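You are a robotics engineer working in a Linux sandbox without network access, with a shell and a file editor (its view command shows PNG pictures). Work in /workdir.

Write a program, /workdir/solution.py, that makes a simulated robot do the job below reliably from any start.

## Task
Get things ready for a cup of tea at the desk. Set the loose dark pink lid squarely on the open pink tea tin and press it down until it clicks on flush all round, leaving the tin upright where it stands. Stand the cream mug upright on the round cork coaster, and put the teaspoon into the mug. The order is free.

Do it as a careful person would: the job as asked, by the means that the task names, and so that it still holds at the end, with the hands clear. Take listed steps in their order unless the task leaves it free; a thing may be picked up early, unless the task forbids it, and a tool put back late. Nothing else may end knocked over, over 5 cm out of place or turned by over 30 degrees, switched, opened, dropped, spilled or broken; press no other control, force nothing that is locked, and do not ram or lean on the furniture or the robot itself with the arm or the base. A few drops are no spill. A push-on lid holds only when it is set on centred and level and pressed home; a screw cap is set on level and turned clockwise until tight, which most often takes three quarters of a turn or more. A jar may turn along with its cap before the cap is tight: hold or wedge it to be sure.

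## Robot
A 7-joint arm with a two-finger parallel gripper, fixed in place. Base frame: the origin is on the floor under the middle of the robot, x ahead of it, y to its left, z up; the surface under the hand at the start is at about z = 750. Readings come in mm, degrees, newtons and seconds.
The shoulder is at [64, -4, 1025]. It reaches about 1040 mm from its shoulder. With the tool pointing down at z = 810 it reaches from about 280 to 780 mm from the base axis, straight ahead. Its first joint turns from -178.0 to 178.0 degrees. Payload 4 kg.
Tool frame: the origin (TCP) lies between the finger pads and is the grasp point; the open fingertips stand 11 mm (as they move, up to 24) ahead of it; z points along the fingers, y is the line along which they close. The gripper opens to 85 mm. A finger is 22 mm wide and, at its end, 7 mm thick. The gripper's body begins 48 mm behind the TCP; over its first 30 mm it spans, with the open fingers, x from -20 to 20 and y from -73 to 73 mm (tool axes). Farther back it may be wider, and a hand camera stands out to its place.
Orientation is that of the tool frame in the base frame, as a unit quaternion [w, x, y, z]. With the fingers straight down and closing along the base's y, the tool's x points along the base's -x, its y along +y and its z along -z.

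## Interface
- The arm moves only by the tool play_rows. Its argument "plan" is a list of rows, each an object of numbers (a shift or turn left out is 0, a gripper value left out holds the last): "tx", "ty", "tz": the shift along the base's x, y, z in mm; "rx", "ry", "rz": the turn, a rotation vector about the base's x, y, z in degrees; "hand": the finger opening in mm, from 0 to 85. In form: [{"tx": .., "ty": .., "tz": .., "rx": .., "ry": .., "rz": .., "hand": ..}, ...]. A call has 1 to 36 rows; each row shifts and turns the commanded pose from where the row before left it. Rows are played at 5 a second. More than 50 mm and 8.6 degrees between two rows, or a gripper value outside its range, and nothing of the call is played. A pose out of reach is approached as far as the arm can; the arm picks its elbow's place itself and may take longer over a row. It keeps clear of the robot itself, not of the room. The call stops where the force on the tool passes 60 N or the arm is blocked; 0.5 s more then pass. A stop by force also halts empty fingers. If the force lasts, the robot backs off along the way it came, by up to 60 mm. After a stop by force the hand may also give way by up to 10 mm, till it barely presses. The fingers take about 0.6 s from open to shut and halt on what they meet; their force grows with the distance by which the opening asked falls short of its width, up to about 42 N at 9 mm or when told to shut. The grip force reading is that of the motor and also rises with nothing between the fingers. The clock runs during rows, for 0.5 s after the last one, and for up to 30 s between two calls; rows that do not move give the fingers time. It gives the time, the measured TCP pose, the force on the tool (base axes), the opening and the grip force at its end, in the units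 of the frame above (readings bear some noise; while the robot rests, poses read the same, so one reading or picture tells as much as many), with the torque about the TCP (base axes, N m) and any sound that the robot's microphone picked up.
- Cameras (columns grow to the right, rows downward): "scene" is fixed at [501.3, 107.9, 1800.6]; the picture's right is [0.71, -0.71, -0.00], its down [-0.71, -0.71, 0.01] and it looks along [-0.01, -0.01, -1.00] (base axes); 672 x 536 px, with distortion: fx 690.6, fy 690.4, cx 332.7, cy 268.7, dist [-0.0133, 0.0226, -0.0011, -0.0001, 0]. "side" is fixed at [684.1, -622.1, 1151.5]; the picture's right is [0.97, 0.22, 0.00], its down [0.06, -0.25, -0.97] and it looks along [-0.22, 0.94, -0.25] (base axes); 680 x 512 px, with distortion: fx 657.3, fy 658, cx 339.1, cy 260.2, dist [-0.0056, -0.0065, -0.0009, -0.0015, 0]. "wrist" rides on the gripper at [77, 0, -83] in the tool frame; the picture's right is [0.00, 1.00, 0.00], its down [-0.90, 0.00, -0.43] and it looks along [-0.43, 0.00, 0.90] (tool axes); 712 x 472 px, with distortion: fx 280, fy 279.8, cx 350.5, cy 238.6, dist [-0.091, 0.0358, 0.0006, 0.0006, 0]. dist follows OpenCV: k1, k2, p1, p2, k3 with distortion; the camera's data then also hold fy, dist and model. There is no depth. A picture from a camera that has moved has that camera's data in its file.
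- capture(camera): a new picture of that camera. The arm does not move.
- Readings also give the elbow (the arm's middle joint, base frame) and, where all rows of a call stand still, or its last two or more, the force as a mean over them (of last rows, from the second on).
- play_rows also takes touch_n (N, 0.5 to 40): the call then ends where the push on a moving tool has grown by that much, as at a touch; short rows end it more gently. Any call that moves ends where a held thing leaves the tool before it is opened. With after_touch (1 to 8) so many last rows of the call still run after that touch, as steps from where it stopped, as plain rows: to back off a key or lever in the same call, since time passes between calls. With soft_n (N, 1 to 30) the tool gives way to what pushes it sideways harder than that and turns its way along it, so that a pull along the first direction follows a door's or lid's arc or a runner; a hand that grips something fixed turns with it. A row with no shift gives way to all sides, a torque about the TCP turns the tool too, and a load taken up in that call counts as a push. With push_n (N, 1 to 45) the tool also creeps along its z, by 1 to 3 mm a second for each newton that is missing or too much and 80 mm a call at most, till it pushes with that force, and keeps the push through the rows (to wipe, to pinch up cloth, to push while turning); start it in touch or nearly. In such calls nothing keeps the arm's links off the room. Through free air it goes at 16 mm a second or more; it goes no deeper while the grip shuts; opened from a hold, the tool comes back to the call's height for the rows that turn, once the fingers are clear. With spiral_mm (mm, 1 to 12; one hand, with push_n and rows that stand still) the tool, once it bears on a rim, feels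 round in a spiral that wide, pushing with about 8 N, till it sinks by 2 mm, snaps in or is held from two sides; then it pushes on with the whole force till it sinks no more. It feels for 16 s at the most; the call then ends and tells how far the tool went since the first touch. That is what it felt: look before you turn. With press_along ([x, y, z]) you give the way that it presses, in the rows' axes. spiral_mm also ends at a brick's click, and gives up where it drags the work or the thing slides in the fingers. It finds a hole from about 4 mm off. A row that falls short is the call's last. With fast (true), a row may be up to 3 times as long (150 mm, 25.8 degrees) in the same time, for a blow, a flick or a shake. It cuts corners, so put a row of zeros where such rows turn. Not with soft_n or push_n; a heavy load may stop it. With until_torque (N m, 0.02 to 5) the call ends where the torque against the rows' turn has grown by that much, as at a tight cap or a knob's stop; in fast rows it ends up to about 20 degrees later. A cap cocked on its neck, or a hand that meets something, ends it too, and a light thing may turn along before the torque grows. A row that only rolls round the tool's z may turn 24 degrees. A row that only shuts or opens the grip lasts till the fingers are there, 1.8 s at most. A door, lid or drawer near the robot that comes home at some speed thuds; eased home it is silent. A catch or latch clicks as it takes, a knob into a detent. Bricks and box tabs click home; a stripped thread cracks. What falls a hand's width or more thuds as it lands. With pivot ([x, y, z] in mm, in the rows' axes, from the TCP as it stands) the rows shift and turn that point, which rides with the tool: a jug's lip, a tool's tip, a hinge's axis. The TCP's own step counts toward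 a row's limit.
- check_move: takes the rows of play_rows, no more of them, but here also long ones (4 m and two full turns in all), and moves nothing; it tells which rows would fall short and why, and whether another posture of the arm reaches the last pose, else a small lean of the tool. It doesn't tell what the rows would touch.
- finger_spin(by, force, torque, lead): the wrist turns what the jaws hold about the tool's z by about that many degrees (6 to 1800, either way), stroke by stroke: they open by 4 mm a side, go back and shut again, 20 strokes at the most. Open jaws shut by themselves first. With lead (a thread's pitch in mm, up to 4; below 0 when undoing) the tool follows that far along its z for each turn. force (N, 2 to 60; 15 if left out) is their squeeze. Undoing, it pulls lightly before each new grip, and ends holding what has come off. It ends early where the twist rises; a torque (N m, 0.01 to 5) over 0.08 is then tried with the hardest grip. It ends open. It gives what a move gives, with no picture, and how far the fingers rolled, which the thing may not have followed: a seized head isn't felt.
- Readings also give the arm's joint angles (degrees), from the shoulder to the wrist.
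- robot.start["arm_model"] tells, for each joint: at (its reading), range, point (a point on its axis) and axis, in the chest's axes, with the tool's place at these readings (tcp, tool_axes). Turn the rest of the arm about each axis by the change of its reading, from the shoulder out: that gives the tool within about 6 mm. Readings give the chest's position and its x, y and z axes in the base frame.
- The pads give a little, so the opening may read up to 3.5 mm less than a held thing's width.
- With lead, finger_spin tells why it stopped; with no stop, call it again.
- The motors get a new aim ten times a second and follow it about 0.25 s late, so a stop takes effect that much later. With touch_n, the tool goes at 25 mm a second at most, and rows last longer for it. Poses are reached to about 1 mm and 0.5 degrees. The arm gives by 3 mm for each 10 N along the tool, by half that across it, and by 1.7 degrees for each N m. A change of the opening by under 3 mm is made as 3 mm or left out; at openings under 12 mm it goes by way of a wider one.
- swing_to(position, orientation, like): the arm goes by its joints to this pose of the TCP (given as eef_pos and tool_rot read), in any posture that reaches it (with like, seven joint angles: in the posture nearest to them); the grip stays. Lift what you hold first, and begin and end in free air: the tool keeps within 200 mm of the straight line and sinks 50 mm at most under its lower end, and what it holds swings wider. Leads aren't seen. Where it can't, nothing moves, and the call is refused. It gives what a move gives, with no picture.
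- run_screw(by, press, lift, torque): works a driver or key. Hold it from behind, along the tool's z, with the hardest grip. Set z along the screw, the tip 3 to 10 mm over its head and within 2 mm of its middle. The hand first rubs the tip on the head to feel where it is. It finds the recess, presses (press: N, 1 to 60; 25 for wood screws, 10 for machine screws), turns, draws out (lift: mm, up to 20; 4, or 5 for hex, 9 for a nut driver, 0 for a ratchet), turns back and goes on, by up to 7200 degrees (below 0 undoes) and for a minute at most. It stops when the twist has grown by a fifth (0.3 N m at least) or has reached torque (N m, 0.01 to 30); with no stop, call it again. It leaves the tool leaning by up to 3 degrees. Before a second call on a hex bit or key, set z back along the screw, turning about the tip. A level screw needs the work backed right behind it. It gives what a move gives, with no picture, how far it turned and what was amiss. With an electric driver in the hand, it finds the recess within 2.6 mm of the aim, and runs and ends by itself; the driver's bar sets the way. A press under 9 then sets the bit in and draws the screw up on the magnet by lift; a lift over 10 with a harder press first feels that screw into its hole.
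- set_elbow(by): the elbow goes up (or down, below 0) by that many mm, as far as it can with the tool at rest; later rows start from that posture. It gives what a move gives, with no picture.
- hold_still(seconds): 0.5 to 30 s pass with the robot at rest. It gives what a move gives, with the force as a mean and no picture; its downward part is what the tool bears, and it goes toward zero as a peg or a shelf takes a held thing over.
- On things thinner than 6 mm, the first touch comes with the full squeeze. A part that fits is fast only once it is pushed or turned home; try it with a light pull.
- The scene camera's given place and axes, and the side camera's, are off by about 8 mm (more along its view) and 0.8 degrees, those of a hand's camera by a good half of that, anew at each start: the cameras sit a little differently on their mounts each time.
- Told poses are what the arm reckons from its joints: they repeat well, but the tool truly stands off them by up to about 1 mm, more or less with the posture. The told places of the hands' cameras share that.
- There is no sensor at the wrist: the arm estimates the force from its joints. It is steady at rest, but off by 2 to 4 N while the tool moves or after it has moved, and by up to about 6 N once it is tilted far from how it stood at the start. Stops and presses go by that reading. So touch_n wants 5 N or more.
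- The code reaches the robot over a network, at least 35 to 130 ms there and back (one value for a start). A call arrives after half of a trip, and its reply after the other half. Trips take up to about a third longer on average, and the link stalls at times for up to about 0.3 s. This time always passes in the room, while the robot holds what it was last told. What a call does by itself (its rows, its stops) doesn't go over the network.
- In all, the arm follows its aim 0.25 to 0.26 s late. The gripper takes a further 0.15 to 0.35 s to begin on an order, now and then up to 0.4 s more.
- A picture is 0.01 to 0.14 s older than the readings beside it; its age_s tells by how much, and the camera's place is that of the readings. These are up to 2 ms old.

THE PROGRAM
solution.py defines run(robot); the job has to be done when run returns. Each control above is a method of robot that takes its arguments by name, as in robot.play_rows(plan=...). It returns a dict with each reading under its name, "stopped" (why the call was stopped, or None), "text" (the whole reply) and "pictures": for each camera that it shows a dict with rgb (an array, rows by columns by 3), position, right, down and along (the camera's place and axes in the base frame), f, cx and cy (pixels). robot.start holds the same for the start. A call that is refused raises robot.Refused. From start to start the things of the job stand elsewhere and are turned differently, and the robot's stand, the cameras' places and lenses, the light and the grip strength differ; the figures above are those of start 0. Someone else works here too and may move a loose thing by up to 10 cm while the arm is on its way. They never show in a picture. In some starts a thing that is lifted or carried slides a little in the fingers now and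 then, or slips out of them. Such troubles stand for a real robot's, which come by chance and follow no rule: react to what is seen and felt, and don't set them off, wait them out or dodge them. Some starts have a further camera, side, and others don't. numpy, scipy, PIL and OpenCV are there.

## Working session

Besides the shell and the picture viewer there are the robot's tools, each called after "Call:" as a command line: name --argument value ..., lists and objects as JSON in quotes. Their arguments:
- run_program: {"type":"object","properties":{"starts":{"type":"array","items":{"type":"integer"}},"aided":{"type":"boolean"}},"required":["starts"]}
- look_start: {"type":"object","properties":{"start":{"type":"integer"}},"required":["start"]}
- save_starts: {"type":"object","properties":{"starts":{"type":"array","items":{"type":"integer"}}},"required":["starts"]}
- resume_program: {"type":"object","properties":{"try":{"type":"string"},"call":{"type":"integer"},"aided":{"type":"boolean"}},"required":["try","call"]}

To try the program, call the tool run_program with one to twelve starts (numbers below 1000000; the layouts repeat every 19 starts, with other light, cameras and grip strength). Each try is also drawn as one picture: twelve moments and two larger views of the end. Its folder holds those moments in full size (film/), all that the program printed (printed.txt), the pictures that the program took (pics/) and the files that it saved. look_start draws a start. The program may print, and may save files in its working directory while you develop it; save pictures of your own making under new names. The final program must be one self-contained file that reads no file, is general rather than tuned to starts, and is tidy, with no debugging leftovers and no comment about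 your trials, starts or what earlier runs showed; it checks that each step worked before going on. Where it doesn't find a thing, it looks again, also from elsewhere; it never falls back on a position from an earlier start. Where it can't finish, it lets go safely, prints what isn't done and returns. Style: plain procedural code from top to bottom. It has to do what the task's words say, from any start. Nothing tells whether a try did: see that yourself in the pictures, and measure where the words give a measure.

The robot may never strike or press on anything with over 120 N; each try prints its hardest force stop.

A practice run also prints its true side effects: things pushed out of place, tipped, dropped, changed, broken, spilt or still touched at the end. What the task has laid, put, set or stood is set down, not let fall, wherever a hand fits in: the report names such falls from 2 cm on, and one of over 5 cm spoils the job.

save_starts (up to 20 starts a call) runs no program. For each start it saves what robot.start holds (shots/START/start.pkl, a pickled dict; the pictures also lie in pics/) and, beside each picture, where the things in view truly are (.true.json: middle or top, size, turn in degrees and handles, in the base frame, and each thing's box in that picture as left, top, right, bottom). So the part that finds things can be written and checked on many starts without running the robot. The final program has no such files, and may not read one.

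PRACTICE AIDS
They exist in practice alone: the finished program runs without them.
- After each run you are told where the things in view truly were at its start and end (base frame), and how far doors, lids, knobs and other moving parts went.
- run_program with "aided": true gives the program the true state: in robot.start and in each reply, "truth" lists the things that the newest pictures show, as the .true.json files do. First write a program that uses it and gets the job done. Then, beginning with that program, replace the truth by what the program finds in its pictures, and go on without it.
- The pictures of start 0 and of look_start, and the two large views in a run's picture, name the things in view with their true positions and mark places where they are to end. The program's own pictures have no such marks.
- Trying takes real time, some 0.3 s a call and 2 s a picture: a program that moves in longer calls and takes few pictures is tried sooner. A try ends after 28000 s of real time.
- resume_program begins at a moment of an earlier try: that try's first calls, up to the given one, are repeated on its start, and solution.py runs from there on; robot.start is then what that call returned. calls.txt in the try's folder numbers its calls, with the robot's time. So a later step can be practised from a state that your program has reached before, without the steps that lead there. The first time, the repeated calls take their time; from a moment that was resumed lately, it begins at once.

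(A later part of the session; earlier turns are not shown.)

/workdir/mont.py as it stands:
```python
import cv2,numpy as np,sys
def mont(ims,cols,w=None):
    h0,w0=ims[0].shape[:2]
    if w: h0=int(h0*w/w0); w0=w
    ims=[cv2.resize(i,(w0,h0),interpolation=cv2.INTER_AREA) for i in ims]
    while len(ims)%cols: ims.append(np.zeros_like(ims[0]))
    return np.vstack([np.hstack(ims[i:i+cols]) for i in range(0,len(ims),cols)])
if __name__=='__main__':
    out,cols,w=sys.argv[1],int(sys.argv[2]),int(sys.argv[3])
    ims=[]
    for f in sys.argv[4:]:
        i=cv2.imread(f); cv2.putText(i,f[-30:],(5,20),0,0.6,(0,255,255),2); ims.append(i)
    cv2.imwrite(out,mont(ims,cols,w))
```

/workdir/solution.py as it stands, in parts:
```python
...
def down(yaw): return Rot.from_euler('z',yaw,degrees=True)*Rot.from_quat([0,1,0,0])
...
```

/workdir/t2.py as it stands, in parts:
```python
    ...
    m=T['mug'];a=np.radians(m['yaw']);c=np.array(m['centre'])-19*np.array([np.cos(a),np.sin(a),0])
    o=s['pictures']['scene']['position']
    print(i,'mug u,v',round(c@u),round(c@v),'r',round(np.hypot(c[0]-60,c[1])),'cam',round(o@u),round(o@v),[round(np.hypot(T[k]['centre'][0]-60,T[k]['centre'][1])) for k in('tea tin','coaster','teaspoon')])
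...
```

View /workdir/v/a.png

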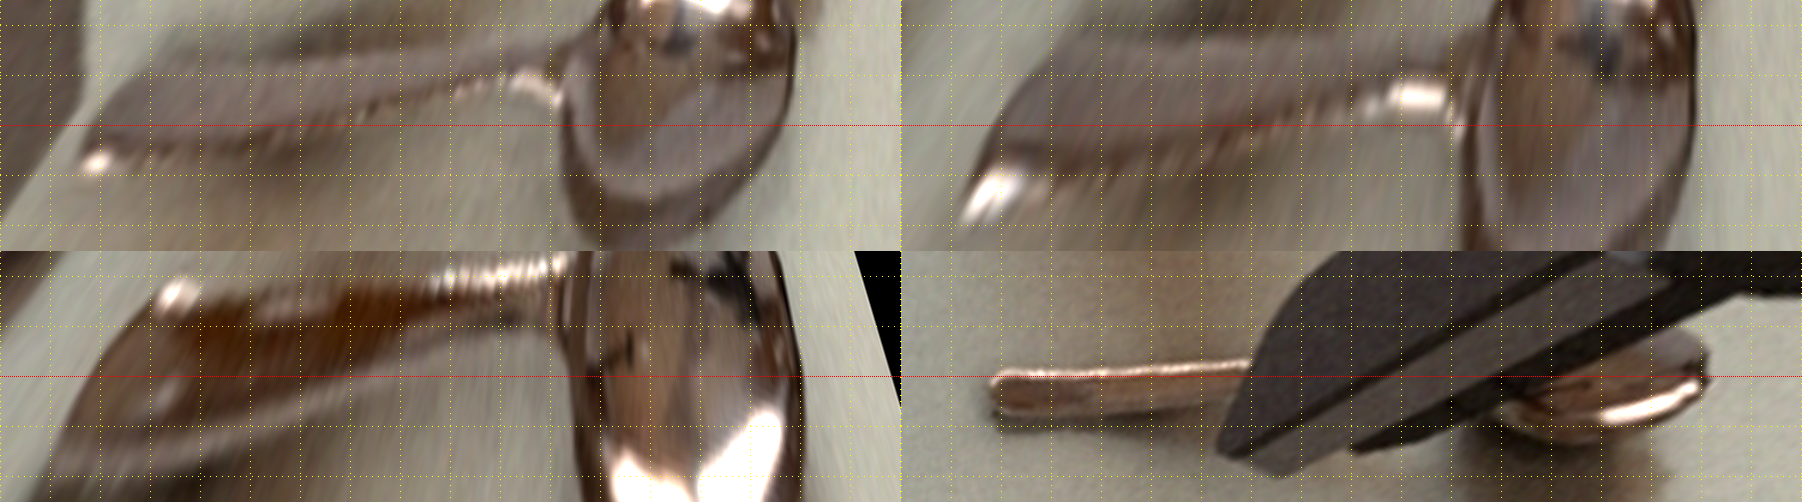

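```bash
cd /workdir; mkdir -p src; cat > src/a_head.py <<'E'
"""Get a desk ready for tea: mug on the coaster, lid on the tin, teaspoon in the mug.

Lengths are in mm, angles in degrees, forces in N. The pose of a thing is [x, y, z, yaw],
where z is the height of its foot.
"""
import cv2
import numpy as np
from scipy.ndimage import gaussian_filter1d
from scipy.optimize import least_squares, minimize
from scipy.spatial.transform import Rotation

DESK_Z = 750.0
UP = np.array([0.0, 0.0, 1.0])

# Top outline of each upright thing as a rounded square: half width, corner radius, height.
SHAPES = {
    "coaster": (49.5, 49.5, 6.0),
    "mug": (37.2, 37.2, 94.5),
    "tin": (36.3, 13.0, 112.5),
    "lid": (37.8, 14.0, 17.0),
}
# The teaspoon as it lies: distance from its middle towards the bowl, half width, height.
SPOON = np.array([
    [-70, 0.5, 2], [-68.5, 3.2, 2], [-64, 4.8, 2], [-40, 4.2, 4.5], [-20, 3.2, 8], [0, 2.3, 12],
    [14, 2.1, 13], [22, 2.5, 10], [25, 7, 8], [30, 11, 8], [37, 13.6, 8], [45, 14.5, 8],
    [54, 13.4, 8], [62, 10.3, 8], [67.5, 6, 8], [70, 0.5, 8]])


E
cat > src/b_vision.py <<'E'
# ---------------------------------------------------------------- geometry

def wrap(angle, period=360.0):
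    return (angle + period / 2) % period - period / 2


def level(angle):
    """The level unit vector with this bearing."""
    return np.array([np.cos(np.radians(angle)), np.sin(np.radians(angle)), 0.0])


def bearing(vector):
    return np.degrees(np.arctan2(vector[1], vector[0]))


def turn(axis, angle):
    return Rotation.from_rotvec(np.asarray(axis, float) * angle, degrees=True).as_matrix()


def apart(a, b):
    """The level distance between two places."""
    return np.hypot(a[0] - b[0], a[1] - b[1])


def placed(points, pose):
    """Points of a thing's own frame in the base frame."""
    return points @ turn(UP, pose[3]).T + pose[:3]


def outline(name):
    """Evenly spaced points round a thing's top outline, and their outward normals."""
    if name == "spoon":
        corners = np.vstack([SPOON * [1, -1, 1], SPOON[::-1]])
    else:
        half, radius, height = SHAPES[name]
        rays = np.array([level(a) for a in np.arange(1, 360, 2)])
        corners = np.sign(rays) * (half - radius) + rays * radius + height * UP
    corners = np.vstack([corners, corners[0]])
    run = np.r_[0, np.cumsum(np.linalg.norm(np.diff(corners, axis=0), axis=1))]
    stations = np.linspace(0, run[-1], 160, endpoint=False)
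    points = np.column_stack([np.interp(stations, run, c) for c in corners.T])
    normals = np.cross(np.roll(points, -1, 0) - np.roll(points, 1, 0), UP)
    return points, normals / np.linalg.norm(normals, axis=1, keepdims=True)


def outside(name, pose, points):
    """How far points lie outside a thing's top outline, seen from above."""
    half, radius, _ = SHAPES[name]
    q = np.abs((points - pose[:3]) @ turn(UP, pose[3]))[..., :2] - (half - radius)
    return np.linalg.norm(np.maximum(q, 0), axis=-1) + np.minimum(q.max(-1), 0) - radius


# ---------------------------------------------------------------- cameras

def mounted(picture, mount=np.zeros(6)):
    """A picture with its camera's place corrected by a shift and a turn in the camera's axes."""
    axes = Rotation.from_matrix(np.column_stack([picture[k] for k in ("right", "down", "along")]))
    return dict(picture, origin=picture["position"] + axes.apply(mount[:3]),
                axes=(axes * Rotation.from_rotvec(mount[3:], degrees=True)).as_matrix())


def project(view, points):
    """Pixels of points; those that the camera cannot see fall outside the picture."""
    q = (points - view["origin"]) @ view["axes"]
    x, y = (q[..., i] / np.maximum(q[..., 2], 1.0) for i in (0, 1))
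    k1, k2, p1, p2, k3 = view.get("dist", np.zeros(5))
    r = x * x + y * y
    gain = 1 + r * (k1 + r * (k2 + r * k3))
    u = view["cx"] + view["f"] * (x * gain + 2 * p1 * x * y + p2 * (r + 2 * x * x))
    v = view["cy"] + view.get("fy", view["f"]) * (y * gain + p1 * (r + 2 * y * y) + 2 * p2 * x * y)
    return np.where(((q[..., 2] > 1) & (r < 3))[..., None], np.stack([u, v], -1), -99.0)


def on_plane(view, pixels, z):
    """Where the rays through these pixels meet the height z."""
    lens = np.array([[view["f"], 0, view["cx"]], [0, view.get("fy", view["f"]), view["cy"]], [0, 0, 1]])
    flat = cv2.undistortPointsIter(pixels.reshape(-1, 1, 2), lens, np.array(view.get("dist", np.zeros(5))),
                                   None, None, (cv2.TERM_CRITERIA_COUNT, 20, 0))[:, 0]
    rays = np.c_[flat, np.ones(len(flat))] @ view["axes"].T
    return view["origin"] + rays * ((z - view["origin"][2]) / rays[:, 2])[:, None]


def sample(view, points):
    """The logarithm of the colour at a grid of points, and which of them are in the picture."""
    pixels = project(view, points).astype(np.float32)
    rows, columns = view["rgb"].shape[:2]
    seen = ((pixels >= 0) & (pixels <= [columns - 1, rows - 1])).all(-1)
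    colour = cv2.remap(view["rgb"].astype(np.float32), pixels, None, cv2.INTER_LINEAR,
                       borderMode=cv2.BORDER_REPLICATE)
    return np.log(colour + 12), seen


# ---------------------------------------------------------------- finding things

def ramp(value, zero, one):
    return np.clip((value - zero) / (one - zero), 0, 1)


def edge_field(colour, seen, blur):
    """Edges as complex numbers: twice their direction, and a strength that saturates at 1."""
    smooth = cv2.GaussianBlur(colour, (0, 0), blur)
    slope = np.gradient(smooth, axis=1) + 1j * np.gradient(smooth, axis=0)
    field = (slope ** 2).mean(-1)
    inner = cv2.erode(seen.astype(np.uint8), np.ones((7, 7)))
    return inner * field / (np.abs(field) + 0.03 ** 2)


def gather(image, offsets, weights=1.0):
    """At each pixel, the weighted mean of an image over a set of pixel offsets."""
    cells = np.rint(offsets[:, :2]).astype(int)
    reach = np.abs(cells).max()
    kernel = np.zeros((2 * reach + 1, 2 * reach + 1), np.float32)
    np.add.at(kernel, (cells[:, 1] + reach, cells[:, 0] + reach), weights / len(cells))
    return cv2.filter2D(np.ascontiguousarray(image, np.float32), -1, kernel, borderType=cv2.BORDER_REPLICATE)


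def colour_match(name, colour, step):
    """From 0 to 1: whether the colours in and round a thing's outline are the thing's own."""
    points, normals = outline(name)
    grey, red, yellow = colour.mean(-1), colour[..., 0] - colour[..., 1], colour[..., 1] - colour[..., 2]
    bare = (cv2.blur(red, (5, 5)) < 0.13).astype(np.float32)
    around = np.vstack([points + normals * d for d in (10, 16, 22)]) / step
    within = np.vstack([points * s for s in (0.3, 0.5, 0.65, 0.8)]) / step
    share = gather(bare, around)
    on_desk = ramp(share, 0.05, 0.3)
    if name == "spoon":
        return ramp(share, 0.2, 0.55)
    lighter, redder, yellower = (gather(c, within) - gather(c * bare, around) / np.maximum(share, 0.01)
                                 for c in (grey, red, yellow))
    if name == "lid":
        return on_desk * ramp(redder, 0.25, 0.45) * ramp(yellower, 0.2, 0.05)
    if name == "coaster":
        return on_desk * ramp(redder, 0.1, 0.2) * ramp(yellower, 0.12, 0.25) * ramp(lighter, -0.8, -0.45)
    if name == "mug":
        rim = gather(grey, points / step) - gather(grey, within)
        return on_desk * ramp(redder, 0.4, 0.3) * ramp(yellower, -0.02, 0.08) * ramp(rim, 0.1, 0.4)
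    return on_desk * ramp(redder, 0.42, 0.3) * ramp(lighter, 0.0, -0.3)


def search(view, name, centre, reach, step):
    """Likely places of a thing round a centre at the height of its foot: (score, pose), best first."""
    points, normals = outline(name)
    ticks = np.arange(-reach, reach + step / 2, step)
    grid = np.stack(np.meshgrid(ticks, ticks, [0.0]), -1)[:, :, 0] + centre[:3]
    colour, seen = sample(view, grid + points[:, 2].mean() * UP)
    edges = edge_field(colour, seen, 0.8)
    parts = [points[:, 0] > 22, points[:, 0] <= 22] if name == "spoon" else [slice(None)]
    yaws = {"spoon": range(0, 360, 4), "lid": range(0, 90, 5), "tin": range(0, 90, 5)}.get(name, [0])
    if name == "mug":
        points = points - 2 * normals
    best, best_yaw = np.zeros(seen.shape), np.zeros(seen.shape)
    for yaw in yaws:
        offsets = points @ turn(UP, yaw).T / step
        doubled = ((normals[:, 0] + 1j * normals[:, 1]) * np.exp(1j * np.radians(yaw))) ** 2
        match = np.min([gather(edges.real, offsets[p], doubled[p].real)
                        + gather(edges.imag, offsets[p], doubled[p].imag) for p in parts], axis=0)
        best_yaw[match > best] = yaw
        best = np.maximum(best, match)
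    best *= colour_match(name, colour, step) * seen
    found = []
    for _ in range(3):
        peak = np.unravel_index(best.argmax(), best.shape)
        found.append((best[peak], np.r_[grid[peak], best_yaw[peak]]))
        best[np.linalg.norm(grid - grid[peak], axis=-1) < 60] = 0
    return found


E
cat > t4.py <<'E'
import pickle,json,sys,time,numpy as np
exec(open('src/a_head.py').read()+open('src/b_vision.py').read())
cv2.setNumThreads(1)
from multiprocessing import Pool
def one(i):
    s=pickle.load(open(f'shots/{i}/start.pkl','rb'));T={t['name']:t for t in json.load(open(f'shots/{i}/pics/000_scene.true.json'))['things']}
    v=mounted(s['pictures']['scene']);out={}
    for n,tn in(('lid','lid'),('tin','tea tin'),('mug','mug'),('coaster','coaster'),('spoon','teaspoon')):
        if len(sys.argv)>1 and n not in sys.argv: continue
        f=search(v,n,np.array([450,200,750.]),700,2.)
        if tn in T:
            c=np.array(T[tn]['centre'])-(19*level(T[tn]['yaw']) if n=='mug' else 0)
        elif n=='lid': c=f[0][1]
        else: print(i,n,'not in view',f[0]);continue
        g=[x for x in f if apart(x[1],c)<45];b=[x for x in f if apart(x[1],c)>=45]
        out[n]=(g[0][0] if g else 0,b[0][0],apart(g[0][1],c) if g else -1,i,np.round(b[0][1][:2]).tolist(),abs(wrap(g[0][1][3]-T[tn]['yaw'],360 if n=='spoon' else 90)) if g and tn in T else 0)
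    return out
t=time.time()
R=Pool(2).map(one,range(80));print(time.time()-t)
for n in R[0]:
    a=[r[n] for r in R if n in r];print(n,'true',np.percentile([x[0] for x in a],[0,5,50]).round(2),'false',np.percentile([x[1] for x in a],[50,95,100]).round(2),'err',max(x[2] for x in a),'yaw',max(x[5] for x in a))
    for x in sorted(a,key=lambda x:x[0]-x[1])[:5]: print('   %.2f %.2f'%x[:2],x[3:5])
E
python3 t4.py
```

```text
438.0754163265228
lid true [0.   0.74 0.81] false [0.06 0.1  0.14] err 37.69615364994153 yaw 5.0
   0.00 0.04 (34, [862.0, 114.0])
   0.55 0.04 (5, [896.0, 364.0])
   0.71 0.06 (47, [914.0, 326.0])
   0.70 0.04 (20, [898.0, 354.0])
   0.76 0.10 (31, [858.0, 286.0])
tin true [0.75 0.79 0.87] false [0.66 0.72 0.76] err 31.622776601683793 yaw 5.0
   0.75 0.67 (40, [930.0, 86.0])
   0.77 0.69 (72, [890.0, 164.0])
   0.78 0.69 (66, [836.0, -126.0])
   0.79 0.69 (1, [872.0, 198.0])
   0.76 0.65 (61, [938.0, 206.0])
mug true [0.89 0.91 0.97] false [0.55 0.64 0.66] err 33.88188404899852 yaw 43.0
   0.92 0.64 (34, [536.0, 244.0])
   0.91 0.62 (72, [582.0, 252.0])
   0.91 0.62 (48, [426.0, 340.0])
   0.97 0.66 (62, [486.0, 434.0])
   0.90 0.58 (65, [460.0, 346.0])
coaster true [0.   0.71 0.81] false [0.29 0.4  0.43] err 35.73513677041127 yaw 43.0
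   0.00 0.30 (72, [286.0, 192.0])
   0.58 0.28 (15, [-114.0, -32.0])
   0.77 0.41 (21, [-144.0, 122.0])
   0.80 0.43 (52, [-116.0, 102.0])
   0.79 0.42 (64, [-124.0, 114.0])
spoon true [0.   0.5  0.74] false [0.62 0.67 0.7 ] err 34.0147027033899 yaw 8.0
   0.00 0.66 (0, [720.0, 302.0])
   0.00 0.62 (34, [972.0, 724.0])
   0.00 0.60 (68, [734.0, 350.0])
   0.00 0.57 (45, [746.0, 340.0])
   0.53 0.62 (38, [732.0, 314.0])
```

```bash
cd /workdir; python3 mont.py v/a.png 3 560 shots/{34,68,45,72,38,47}/pics/000_scene.png
```

```text
(no output)
```

View /workdir/v/a.png

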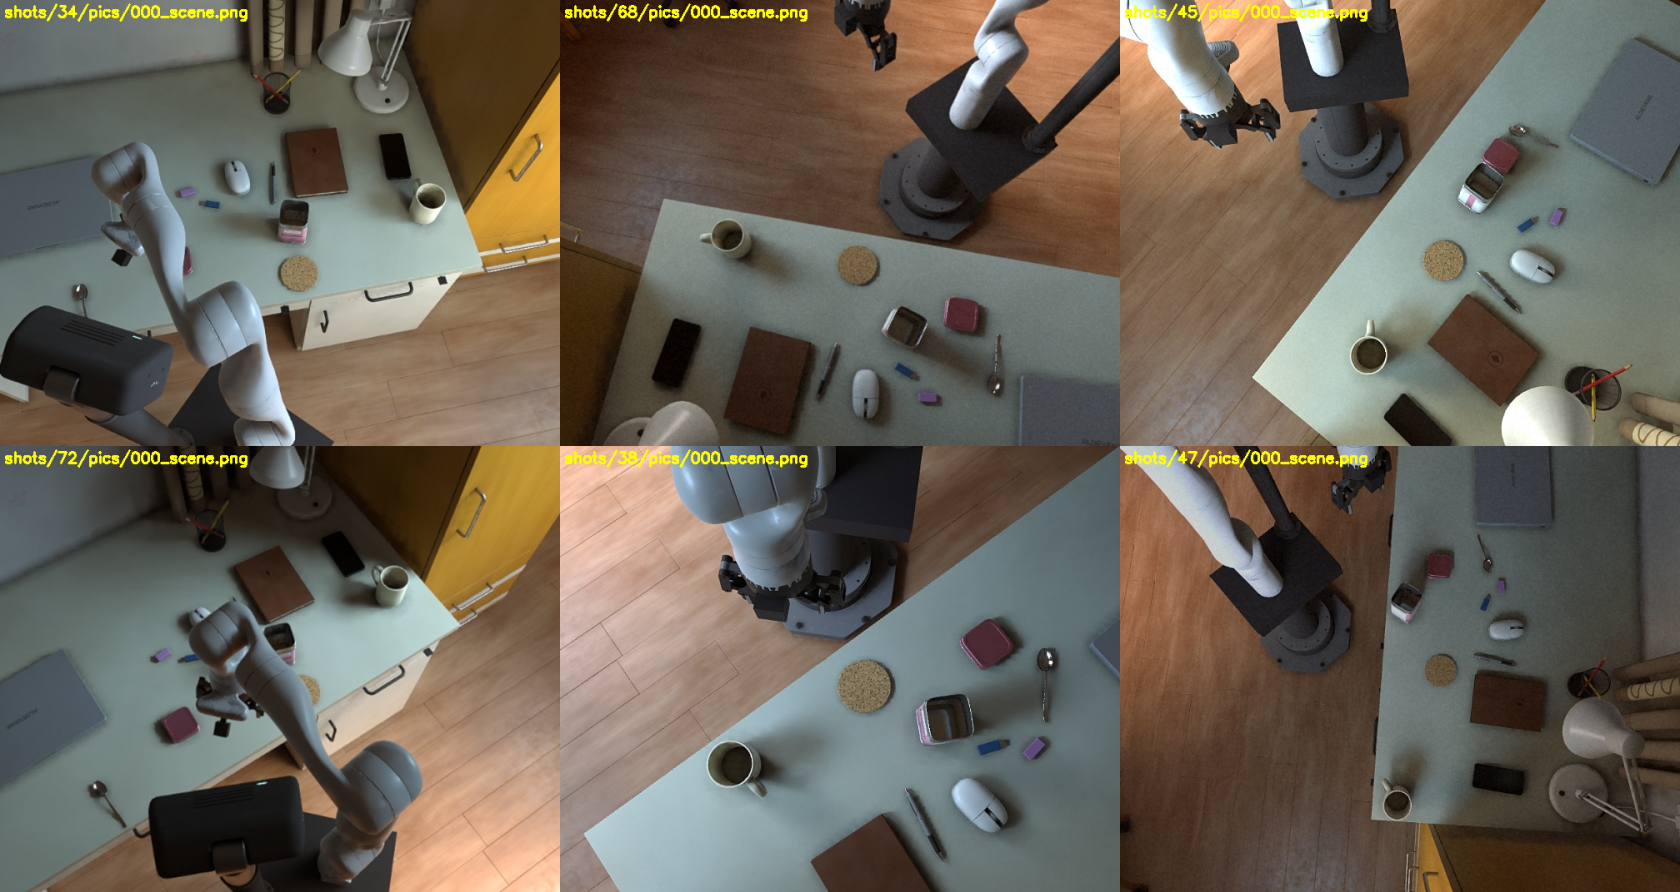

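```bash
cd /workdir; cat > src/c_motion.py <<'E'
# ---------------------------------------------------------------- moving the arm

def hand_turn(heading, lean=0.0):
    """The tool's axes with its camera side at this bearing and its fingers leant that way from straight down."""
    return turn(UP, heading) @ turn([0, 1, 0], -lean) @ np.diag([1.0, -1.0, -1.0])


def joints_for(job, position, axes):
    """The elbow-up joint angles of a tool pose, and by how many degrees they stay inside their limits."""
    upper, fore, hand = job["links"]
    wrist = position - hand * axes[:, 2] - job["shoulder"]
    span = np.linalg.norm(wrist)
    bend = np.arccos(np.clip((span ** 2 - upper ** 2 - fore ** 2) / (2 * upper * fore), -1, 1))
    pitch = np.arccos(wrist[2] / span) - np.arctan2(fore * np.sin(bend), upper + fore * np.cos(bend))
    forearm = turn(UP, bearing(wrist)) @ turn([0, 1, 0], np.degrees(pitch + bend))
    a, b, c = Rotation.from_matrix(forearm.T @ axes).as_euler("ZYZ", degrees=True)
    angles = np.array([bearing(wrist), np.degrees(pitch), 0, np.degrees(bend), -a, b, wrap(180 - c)])
    low, high = job["limits"].T
    return angles, min((angles - low).min(), (high - angles).min(), b - 5)


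def note(job, reply):
    """Keep the readings of a reply."""
    job.update(position=np.array(reply["eef_pos"], float), width=reply["width"], reply=reply,
               axes=Rotation.from_quat(np.roll(reply["tool_rot"], -1)).as_matrix())
    return reply


def rows_through(job, poses, pace):
    """Rows from the present pose through the given ones, at most pace mm long."""
    rows, position, axes = [], job["position"], job["axes"]
    for next_position, next_axes in poses:
        shift = next_position - position
        twist = Rotation.from_matrix(next_axes @ axes.T).as_rotvec(degrees=True)
        count = int(max(np.linalg.norm(shift) / pace, np.linalg.norm(twist) / 8)) + 1
        rows += [dict(zip(("tx", "ty", "tz", "rx", "ry", "rz"), (np.r_[shift, twist] / count).tolist()))] * count
        position, axes = next_position, next_axes
    return rows


def move(job, poses, pace=35, **options):
    """Go through poses; tells why the arm stopped early, if it did."""
    rows = rows_through(job, poses, pace)
    for first in range(0, len(rows), 36):
        reply = note(job, job["robot"].play_rows(plan=rows[first:first + 36], **options))
        if reply["stopped"]:
            break
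    return reply["stopped"]


def arc(job, start, end):
    """Poses between two poses, round the robot and with the wrist rolled the way that its joint allows."""
    ends = []
    for position, axes in (start, end):
        offset = position - job["shoulder"]
        tilt = Rotation.align_vectors([axes[:, 2]], [-UP])[0]
        roll = wrap(bearing(tilt.inv().apply(axes[:, 0])) - bearing(offset))
        joint = joints_for(job, position, axes)[0][6]
        ends.append(np.r_[np.hypot(*offset[:2]), bearing(offset), offset[2], joint + wrap(roll - joint), tilt.as_rotvec(degrees=True)])
    change = np.abs(ends[1] - ends[0])
    count = int(max(np.linalg.norm(end[0] - start[0]) / 30, np.hypot(change[1] + change[3], np.linalg.norm(change[4:])) / 7.5)) + 1
    return [(job["shoulder"] + s[0] * level(s[1]) + s[2] * UP, turn(s[4:], 1) @ hand_turn(s[1] + s[3]))
            for s in np.linspace(*ends, count + 1)]


def begin(robot):
    model, chest = robot.start["arm_model"], np.array(robot.start["chest position"])
    joints = np.vstack([model["point"], model["tcp"]]) + chest
    job = {"robot": robot, "limits": np.array(model["range"]), "shoulder": np.r_[joints[0, :2], joints[1, 2]],
           "links": np.linalg.norm(np.diff(joints[1::2], axis=0), axis=1),
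           "mount": np.zeros(6), "desk": DESK_Z, "things": {}, "load": None}
    note(job, robot.start)
    return job


E
cat > src/x_collect.py <<'E'
import pickle
def run(robot):
    job=begin(robot); log=[]
    print(robot.start['joint angles'], job['links'], job['shoulder'])
    p=job['shoulder']+420*level(-25)+[0,0,30]; R=hand_turn(-25)
    r=note(job,robot.swing_to(position=p.tolist(),orientation=np.roll(Rotation.from_matrix(R).as_quat(),1).tolist(),like=joints_for(job,p,R)[0].tolist()))
    print(r['clock'],r['joint angles'],joints_for(job,p,R))
    s=robot.capture(camera='scene'); log.append(('scene',s,r))
    T={t['name']:t for t in robot.start['truth']+s['truth']}
    v=mounted(s['pictures']['scene'])
    pos={'lid':search(v,'lid',np.array([450,200,750.]),700,2.)[0][1][:3]}
    for n,tn in(('tin','tea tin'),('mug','mug'),('coaster','coaster'),('spoon','teaspoon')):
        pos[n]=np.array(T[tn]['centre'])-(19*level(T[tn]['yaw']) if n=='mug' else 0)
    def view(n,z,rel,lean,off=(0,0)):
        c=pos[n];h=bearing(c-job['shoulder'])+rel;R=hand_turn(h,lean)
        p=np.r_[c[:2],0]-(R@[77,0,-83])*[1,1,0]+[0,0,z]-off[0]*level(h)-off[1]*level(h+90)
        q,m=joints_for(job,p,R)
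        if m<12: print('skip',n,rel,lean,m);return
        st=move(job,arc(job,(job['position'],job['axes']),(p,R)))
        print(n,st,job['reply']['clock'],(job['position']-p).round(1),job['reply']['joint angles'],q.round())
        log.append((n,robot.capture(camera='wrist'),job['reply']))
    view('coaster',915,0,25,(0,0));view('coaster',915,80,0,(60,50));view('coaster',915,0,0,(40,0));view('coaster',915,-80,0,(60,-50))
    view('tin',915,0,10,(8,0));view('lid',915,0,15,(10,0));view('spoon',915,0,25);view('mug',915,0,25)
    pickle.dump(log,open('log.pkl','wb'))
E
cat src/a_head.py src/b_vision.py src/c_motion.py src/x_collect.py > solution.py
```

```text
(no output)
```

Call:
run_program --starts '[1,4,6,7,8,9,10,14,16,17,18,34]' --aided true

```text
start 1: the program ran to its end; ended at 40 s after 18 calls; force stops 0; side effects: none; picture: runs/006_start1/film.png
truly, at the start (base frame, mm): tea tin middle [322.0, 358.0, 806.0], turned 11.0 degrees; mug middle [760.0, 112.0, 797.0], turned 83.0 degrees; coaster middle [541.0, 171.0, 753.0], turned 70.0 degrees; teaspoon middle [207.0, 695.0, 757.0], turned 150.0 degrees
truly, at the end (base frame, mm): tea tin middle [322.0, 358.0, 806.0], turned 11.0 degrees; mug middle [760.0, 112.0, 797.0], turned 83.0 degrees; coaster middle [541.0, 171.0, 753.0], turned 70.0 degrees; teaspoon middle [207.0, 695.0, 757.0], turned 150.0 degrees; phone middle [961.0, 170.0, 754.0], turned -51.0 degrees; notebook cover middle [814.0, 346.0, 767.0], turned to -0.0 degrees (shut 0.0, open 170.0); leather notebook middle [812.0, 348.0, 758.0], turned -49.0 degrees; pen middle [693.0, 410.0, 755.0], turned 35.0 degrees; wide desk drawer key middle [445.0, 213.0, 685.0], turned to -0.0 degrees (shut 0.0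, open 90.0); mouse battery cover middle [630.0, 484.0, 777.0], turned -37.0 degrees; desk lamp middle [1047.0, 340.0, 978.0], turned -100.0 degrees
truly, parts that move: wide desk drawer key turns from 0 (shut) to 90 (open) degrees: -0 at the start, -0 to -0 on the way, -0 at the end; small desk drawer slides from 0 (shut) to 340 (open) mm: 0 at the start, 0 to 0 on the way, 0 at the end; notebook cover turns from 0 (shut) to 170 (open) degrees: -0 at the start, -0 to -0 on the way, -0 at the end; right mouse button slides from 0 (shut) to 1 (open) mm: -0 at the start, -0 to -0 on the way, -0 at the end; scroll wheel turns from 0 (shut) to 360 (open) degrees: 0 at the start, 0 to 0 on the way, 0 at the end; left mouse button slides from 0 (shut) to 1 (open) mm: -0 at the start, -0 to -0 on the way, -0 at the end; wide desk drawer slides from 0 (shut) to 340 (open) mm: 0 at the start, 0 to 0 on the way, 0 at the end; laptop lid turns from 0 (shut) to 110 (open) degrees: -0 at the start, -0 to -0 on the way, -0 at the end
[28.2, 13.5, -9.3, 74.6, 2.2, 92.1, 142.8] [420.72211732 314.42245467 309.50016155] [ 6.0100e+01 -2.0000e-01  1.0248e+03]
7.9 [-24.0, 15.5, 1.9, 86.6, -0.8, 78.0, 1.3] (array([-25.        ,  15.51766258,   0.        ,  86.57805493,
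        -0.        ,  77.90428249,   0.        ]), np.float64(39.09571751439282))
coaster None 12.4 [-0.3 -0.2 -0.5] [13.8, 18.5, -7.6, 118.4, 10.4, 18.9, -10.4] [ 20.  18.   0. 119.  -0.  18.   0.]
coaster None 16.5 [ 0.4  0.2 -0.3] [-12.8, 43.9, -33.3, 73.1, 23.4, 69.8, 78.3] [ 5. 39.  0. 74. -0. 66. 95.]
coaster None 20.4 [-0.1 -0.8 -0.2] [6.7, 21.4, -16.4, 107.6, 7.2, 51.9, -6.7] [ 20.  20.   0. 108.  -0.  52.   0.]
coaster None 24.2 [ 0.2  0.5 -0.5] [36.9, 39.3, 4.7, 74.4, -3.5, 66.5, -92.5] [ 35.  39.   0.  74.  -0.  66. -95.]
tin None 28.5 [-0.8  0.1 -0.7] [30.1, 15.0, -28.6, 120.0, 12.9, 37.6, -13.1] [ 54.  13.   0. 121.  -0.  37.   0.]
lid None 30.3 [ 0.7 -0.4 -0.7] [41.8, 28.2, -26.0, 101.3, 20.1, 39.4, -17.3] [ 60.  25.   0. 102.  -0.  38.   0.]
spoon None 33.7 [ 0.3 -0.1  0.6] [63.6, 42.6, -26.1, 78.8, 29.6, 38.8, -21.0] [78. 40.  0. 79. -0. 36.  0.]
mug None 39.9 [ 0.8 -0.7  0.5] [-0.2, 40.1, -13.2, 79.9, 14.5, 36.4, -10.4] [ 8. 39.  0. 81. -0. 35.  0.]

start 4: the program ran to its end; ended at 32 s after 15 calls; force stops 0; side effects: none; picture: runs/006_start4/film.png
truly, at the start (base frame, mm): tea tin middle [477.0, 281.0, 806.0], turned 118.0 degrees; mug middle [781.0, -96.0, 797.0], turned -152.0 degrees; coaster middle [709.0, 172.0, 753.0], turned -104.0 degrees; teaspoon middle [124.0, 619.0, 757.0], turned -50.0 degrees
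truly, at the end (base frame, mm): tea tin middle [477.0, 281.0, 806.0], turned 118.0 degrees; mug middle [781.0, -96.0, 797.0], turned -152.0 degrees; coaster middle [709.0, 172.0, 753.0], turned -104.0 degrees; teaspoon middle [124.0, 619.0, 757.0], turned -50.0 degrees; small desk drawer key middle [757.0, -99.0, 685.0], turned to -0.0 degrees (shut 0.0, open 90.0); small desk drawer middle [760.0, 111.0, 638.0], slid to 0.0 (shut 0.0, open 340.0); phone middle [961.0, 170.0, 754.0], turned -51.0 degrees; phone side key middle [1004.0, 158.0, 754.0], slid to -0.0 (shut 0.0, open 1.0)
truly, parts that move: notebook cover turns from 0 (shut) to 170 (open) degrees: -0 at the start, -0 to -0 on the way, -0 at the end; small desk drawer slides from 0 (shut) to 340 (open) mm: 0 at the start, 0 to 0 on the way, 0 at the end; wide desk drawer key turns from 0 (shut) to 90 (open) degrees: -0 at the start, -0 to -0 on the way, -0 at the end; small desk drawer key turns from 0 (shut) to 90 (open) degrees: -0 at the start, -0 to -0 on the way, -0 at the end; right mouse button slides from 0 (shut) to 1 (open) mm: -0 at the start, -0 to -0 on the way, -0 at the end; scroll wheel turns from 0 (shut) to 360 (open) degrees: 0 at the start, 0 to 0 on the way, 0 at the end; left mouse button slides from 0 (shut) to 1 (open) mm: -0 at the start, -0 to -0 on the way, -0 at the end; wide desk drawer slides from 0 (shut) to 340 (open) mm: 0 at the start, 0 to 0 on the way, 0 at the end
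[49.5, 33.2, 96.4, 81.7, -33.6, 100.4, -138.8] [420.83349439 314.42026016 309.50008078] [6.000e+01 2.000e-01 1.025e+03]
7.8 [-23.8, 15.5, 2.1, 86.5, -0.8, 78.1, 1.0] (array([-25.        ,  15.51706018,   0.        ,  86.59897955,
        -0.        ,  77.88396028,   0.        ]), np.float64(39.11603972358327))
coaster None 12.8 [ 0.2  0.4 -1.3] [11.4, 35.6, -5.6, 88.1, 7.0, 31.3, -5.6] [15. 35.  0. 88.  0. 32.  0.]
skip coaster 80 0 -2.0
coaster None 14.6 [0.1 0.  0.2] [10.0, 39.7, -8.5, 74.1, 5.7, 66.5, -4.1] [15. 39.  0. 74. -0. 66.  0.]
skip coaster -80 0 -2.0
tin None 16.9 [0.3 0.2 0.4] [22.0, 20.3, -15.5, 110.2, 9.1, 40.5, -8.3] [ 34.  19.   0. 111.  -0.  40.   0.]
lid None 19.4 [-0.4  0.  -0.1] [44.3, 24.4, -21.7, 106.2, 16.3, 37.1, -15.1] [ 60.  22.   0. 107.  -0.  36.   0.]
spoon None 22.2 [-0.1 -0.7 -0.2] [68.8, 32.1, -22.6, 97.6, 25.7, 29.4, -21.5] [84. 30.  0. 98. -0. 27.  0.]
mug None 32.1 [0.8 0.7 0.4] [-9.6, 44.2, -5.6, 70.7, 6.2, 40.2, -4.0] [-7. 44.  0. 71. -0. 40.  0.]

start 6: the program ran to its end; ended at 41 s after 18 calls; force stops 0; side effects: none; picture: runs/006_start6/film.png
truly, at the start (base frame, mm): tea tin middle [490.0, 272.0, 806.0], turned -163.0 degrees; mug middle [902.0, -70.0, 797.0], turned 25.0 degrees; coaster middle [583.0, 380.0, 753.0], turned -123.0 degrees; teaspoon middle [304.0, 453.0, 757.0], turned 32.0 degrees; lid middle [452.0, 453.0, 759.0], turned -45.0 degrees
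truly, at the end (base frame, mm): tea tin middle [490.0, 272.0, 806.0], turned -163.0 degrees; mug middle [902.0, -70.0, 797.0], turned 25.0 degrees; coaster middle [583.0, 380.0, 753.0], turned -123.0 degrees; teaspoon middle [304.0, 453.0, 757.0], turned 32.0 degrees; small desk drawer middle [866.0, 75.0, 638.0], slid to 0.0 (shut 0.0, open 340.0); phone middle [1067.0, 134.0, 754.0], turned -51.0 degrees; phone side key middle [1111.0, 123.0, 754.0], slid to -0.0 (shut 0.0, open 1.0); notebook cover middle [920.0, 311.0, 767.0], turned to -0.0 degrees (shut 0.0, open 170.0); leather notebook middle [918.0, 312.0, 758.0], turned -49.0 degrees
truly, parts that move: left mouse button slides from 0 (shut) to 1 (open) mm: -0 at the start, -0 to -0 on the way, -0 at the end; scroll wheel turns from 0 (shut) to 360 (open) degrees: 0 at the start, 0 to 0 on the way, 0 at the end; right mouse button slides from 0 (shut) to 1 (open) mm: -0 at the start, -0 to -0 on the way, -0 at the end; wide desk drawer key turns from 0 (shut) to 90 (open) degrees: -0 at the start, -0 to -0 on the way, -0 at the end; notebook cover turns from 0 (shut) to 170 (open) degrees: -0 at the start, -0 to -0 on the way, -0 at the end; wide desk drawer slides from 0 (shut) to 340 (open) mm: 0 at the start, 0 to 0 on the way, 0 at the end; laptop lid turns from 0 (shut) to 110 (open) degrees: -0 at the start, -0 to -0 on the way, -0 at the end; small desk drawer slides from 0 (shut) to 340 (open) mm: 0 at the start, 0 to 0 on the way, 0 at the end
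[58.4, 18.3, 1.2, 78.3, -0.4, 83.4, 122.9] [420.71389328 314.38910605 309.50016155] [5.9900e+01 1.0000e-01 1.0248e+03]
7.0 [-22.8, 15.4, 3.3, 86.8, -1.0, 77.9, 1.3] (array([-25.        ,  15.52227935,   0.        ,  86.57157304,
        -0.        ,  77.90614761,   0.        ]), np.float64(39.093852385554996))
coaster None 13.6 [ 0.4  0.5 -1.4] [29.2, 33.4, -10.5, 92.8, 12.5, 29.8, -10.3] [36. 33.  0. 93. -0. 29.  0.]
coaster None 17.5 [0.2 0.2 0.3] [18.5, 64.8, -28.5, 25.1, 25.2, 93.0, 85.6] [24. 62.  0. 27. -0. 91. 92.]
coaster None 21.3 [ 0.1 -1.1  0.7] [26.5, 37.2, -16.3, 80.1, 11.1, 64.1, -8.2] [36. 36.  0. 80. -0. 64.  0.]
coaster None 25.2 [-0.6  0.3 -0.7] [48.6, 62.4, 3.3, 26.7, -3.2, 91.1, -90.9] [ 48.  62.   0.  27.   0.  91. -92.]
tin None 29.3 [ 0.4 -0.2  0. ] [19.5, 20.8, -16.2, 109.6, 9.1, 40.1, -8.2] [ 32.  20.   0. 110.  -0.  40.   0.]
lid None 31.5 [-0.5  0.6  0.2] [32.1, 28.5, -19.9, 98.9, 15.6, 40.5, -13.8] [ 46.  26.   0. 100.  -0.  38.   0.]
spoon None 33.5 [ 0.2 -0.4  0.7] [46.3, 19.7, -19.5, 118.0, 23.0, 19.3, -21.6] [ 62.  18.   0. 118.  -0.  18.   0.]
mug None 40.6 [ 0.4 -0.   0.1] [-7.9, 57.8, -6.8, 42.5, 6.4, 55.1, -2.1] [-5. 57.  0. 43. -0. 55.  0.]

start 7: the program ran to its end; ended at 37 s after 18 calls; force stops 0; side effects: none; picture: runs/006_start7/film.png
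truly, at the start (base frame, mm): tea tin middle [514.0, 335.0, 806.0], turned -138.0 degrees; mug middle [839.0, 22.0, 797.0], turned 171.0 degrees; coaster middle [666.0, 222.0, 753.0], turned -146.0 degrees; teaspoon middle [378.0, 516.0, 757.0], turned -120.0 degrees
truly, at the end (base frame, mm): tea tin middle [514.0, 335.0, 806.0], turned -138.0 degrees; mug middle [839.0, 22.0, 797.0], turned 171.0 degrees; coaster middle [666.0, 222.0, 753.0], turned -146.0 degrees; teaspoon middle [378.0, 516.0, 757.0], turned -120.0 degrees; phone middle [1032.0, 99.0, 754.0], turned -51.0 degrees; small desk drawer middle [831.0, 40.0, 638.0], slid to 0.0 (shut 0.0, open 340.0); small desk drawer key middle [828.0, -169.0, 685.0], turned to -0.0 degrees (shut 0.0, open 90.0); notebook cover middle [884.0, 276.0, 767.0], turned to -0.0 degrees (shut 0.0, open 170.0); leather notebook middle [883.0, 277.0, 758.0], turned -49.0 degrees; pen middle [764.0, 340.0, 755.0], turned 35.0 degrees; wide desk drawer key middle [516.0, 142.0, 685.0], turned to -0.0 degrees (shut 0.0, open 90.0); desk lamp middle [1118.0, 269.0, 978.0], turned -100.0 degrees; desk lamp switch middle [1181.0, 211.0, 772.0], slid to -0.0 (shut 0.0, open 2.0); mouse battery cover middle [700.0, 414.0, 777.0], turned -37.0 degrees
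truly, parts that move: wide desk drawer key turns from 0 (shut) to 90 (open) degrees: -0 at the start, -0 to -0 on the way, -0 at the end; right mouse button slides from 0 (shut) to 1 (open) mm: -0 at the start, -0 to -0 on the way, -0 at the end; scroll wheel turns from 0 (shut) to 360 (open) degrees: 0 at the start, 0 to 0 on the way, 0 at the end; notebook cover turns from 0 (shut) to 170 (open) degrees: -0 at the start, -0 to -0 on the way, -0 at the end; left mouse button slides from 0 (shut) to 1 (open) mm: -0 at the start, -0 to -0 on the way, -0 at the end; small desk drawer slides from 0 (shut) to 340 (open) mm: 0 at the start, 0 to 0 on the way, 0 at the end; small desk drawer key turns from 0 (shut) to 90 (open) degrees: -0 at the start, -0 to -0 on the way, -0 at the end; wide desk drawer slides from 0 (shut) to 340 (open) mm: 0 at the start, 0 to 0 on the way, 0 at the end
[107.8, -35.4, 65.6, 92.3, 32.6, 101.9, 140.6] [420.86450314 314.42011704 309.50003231] [6.0100e+01 1.0000e-01 1.0247e+03]
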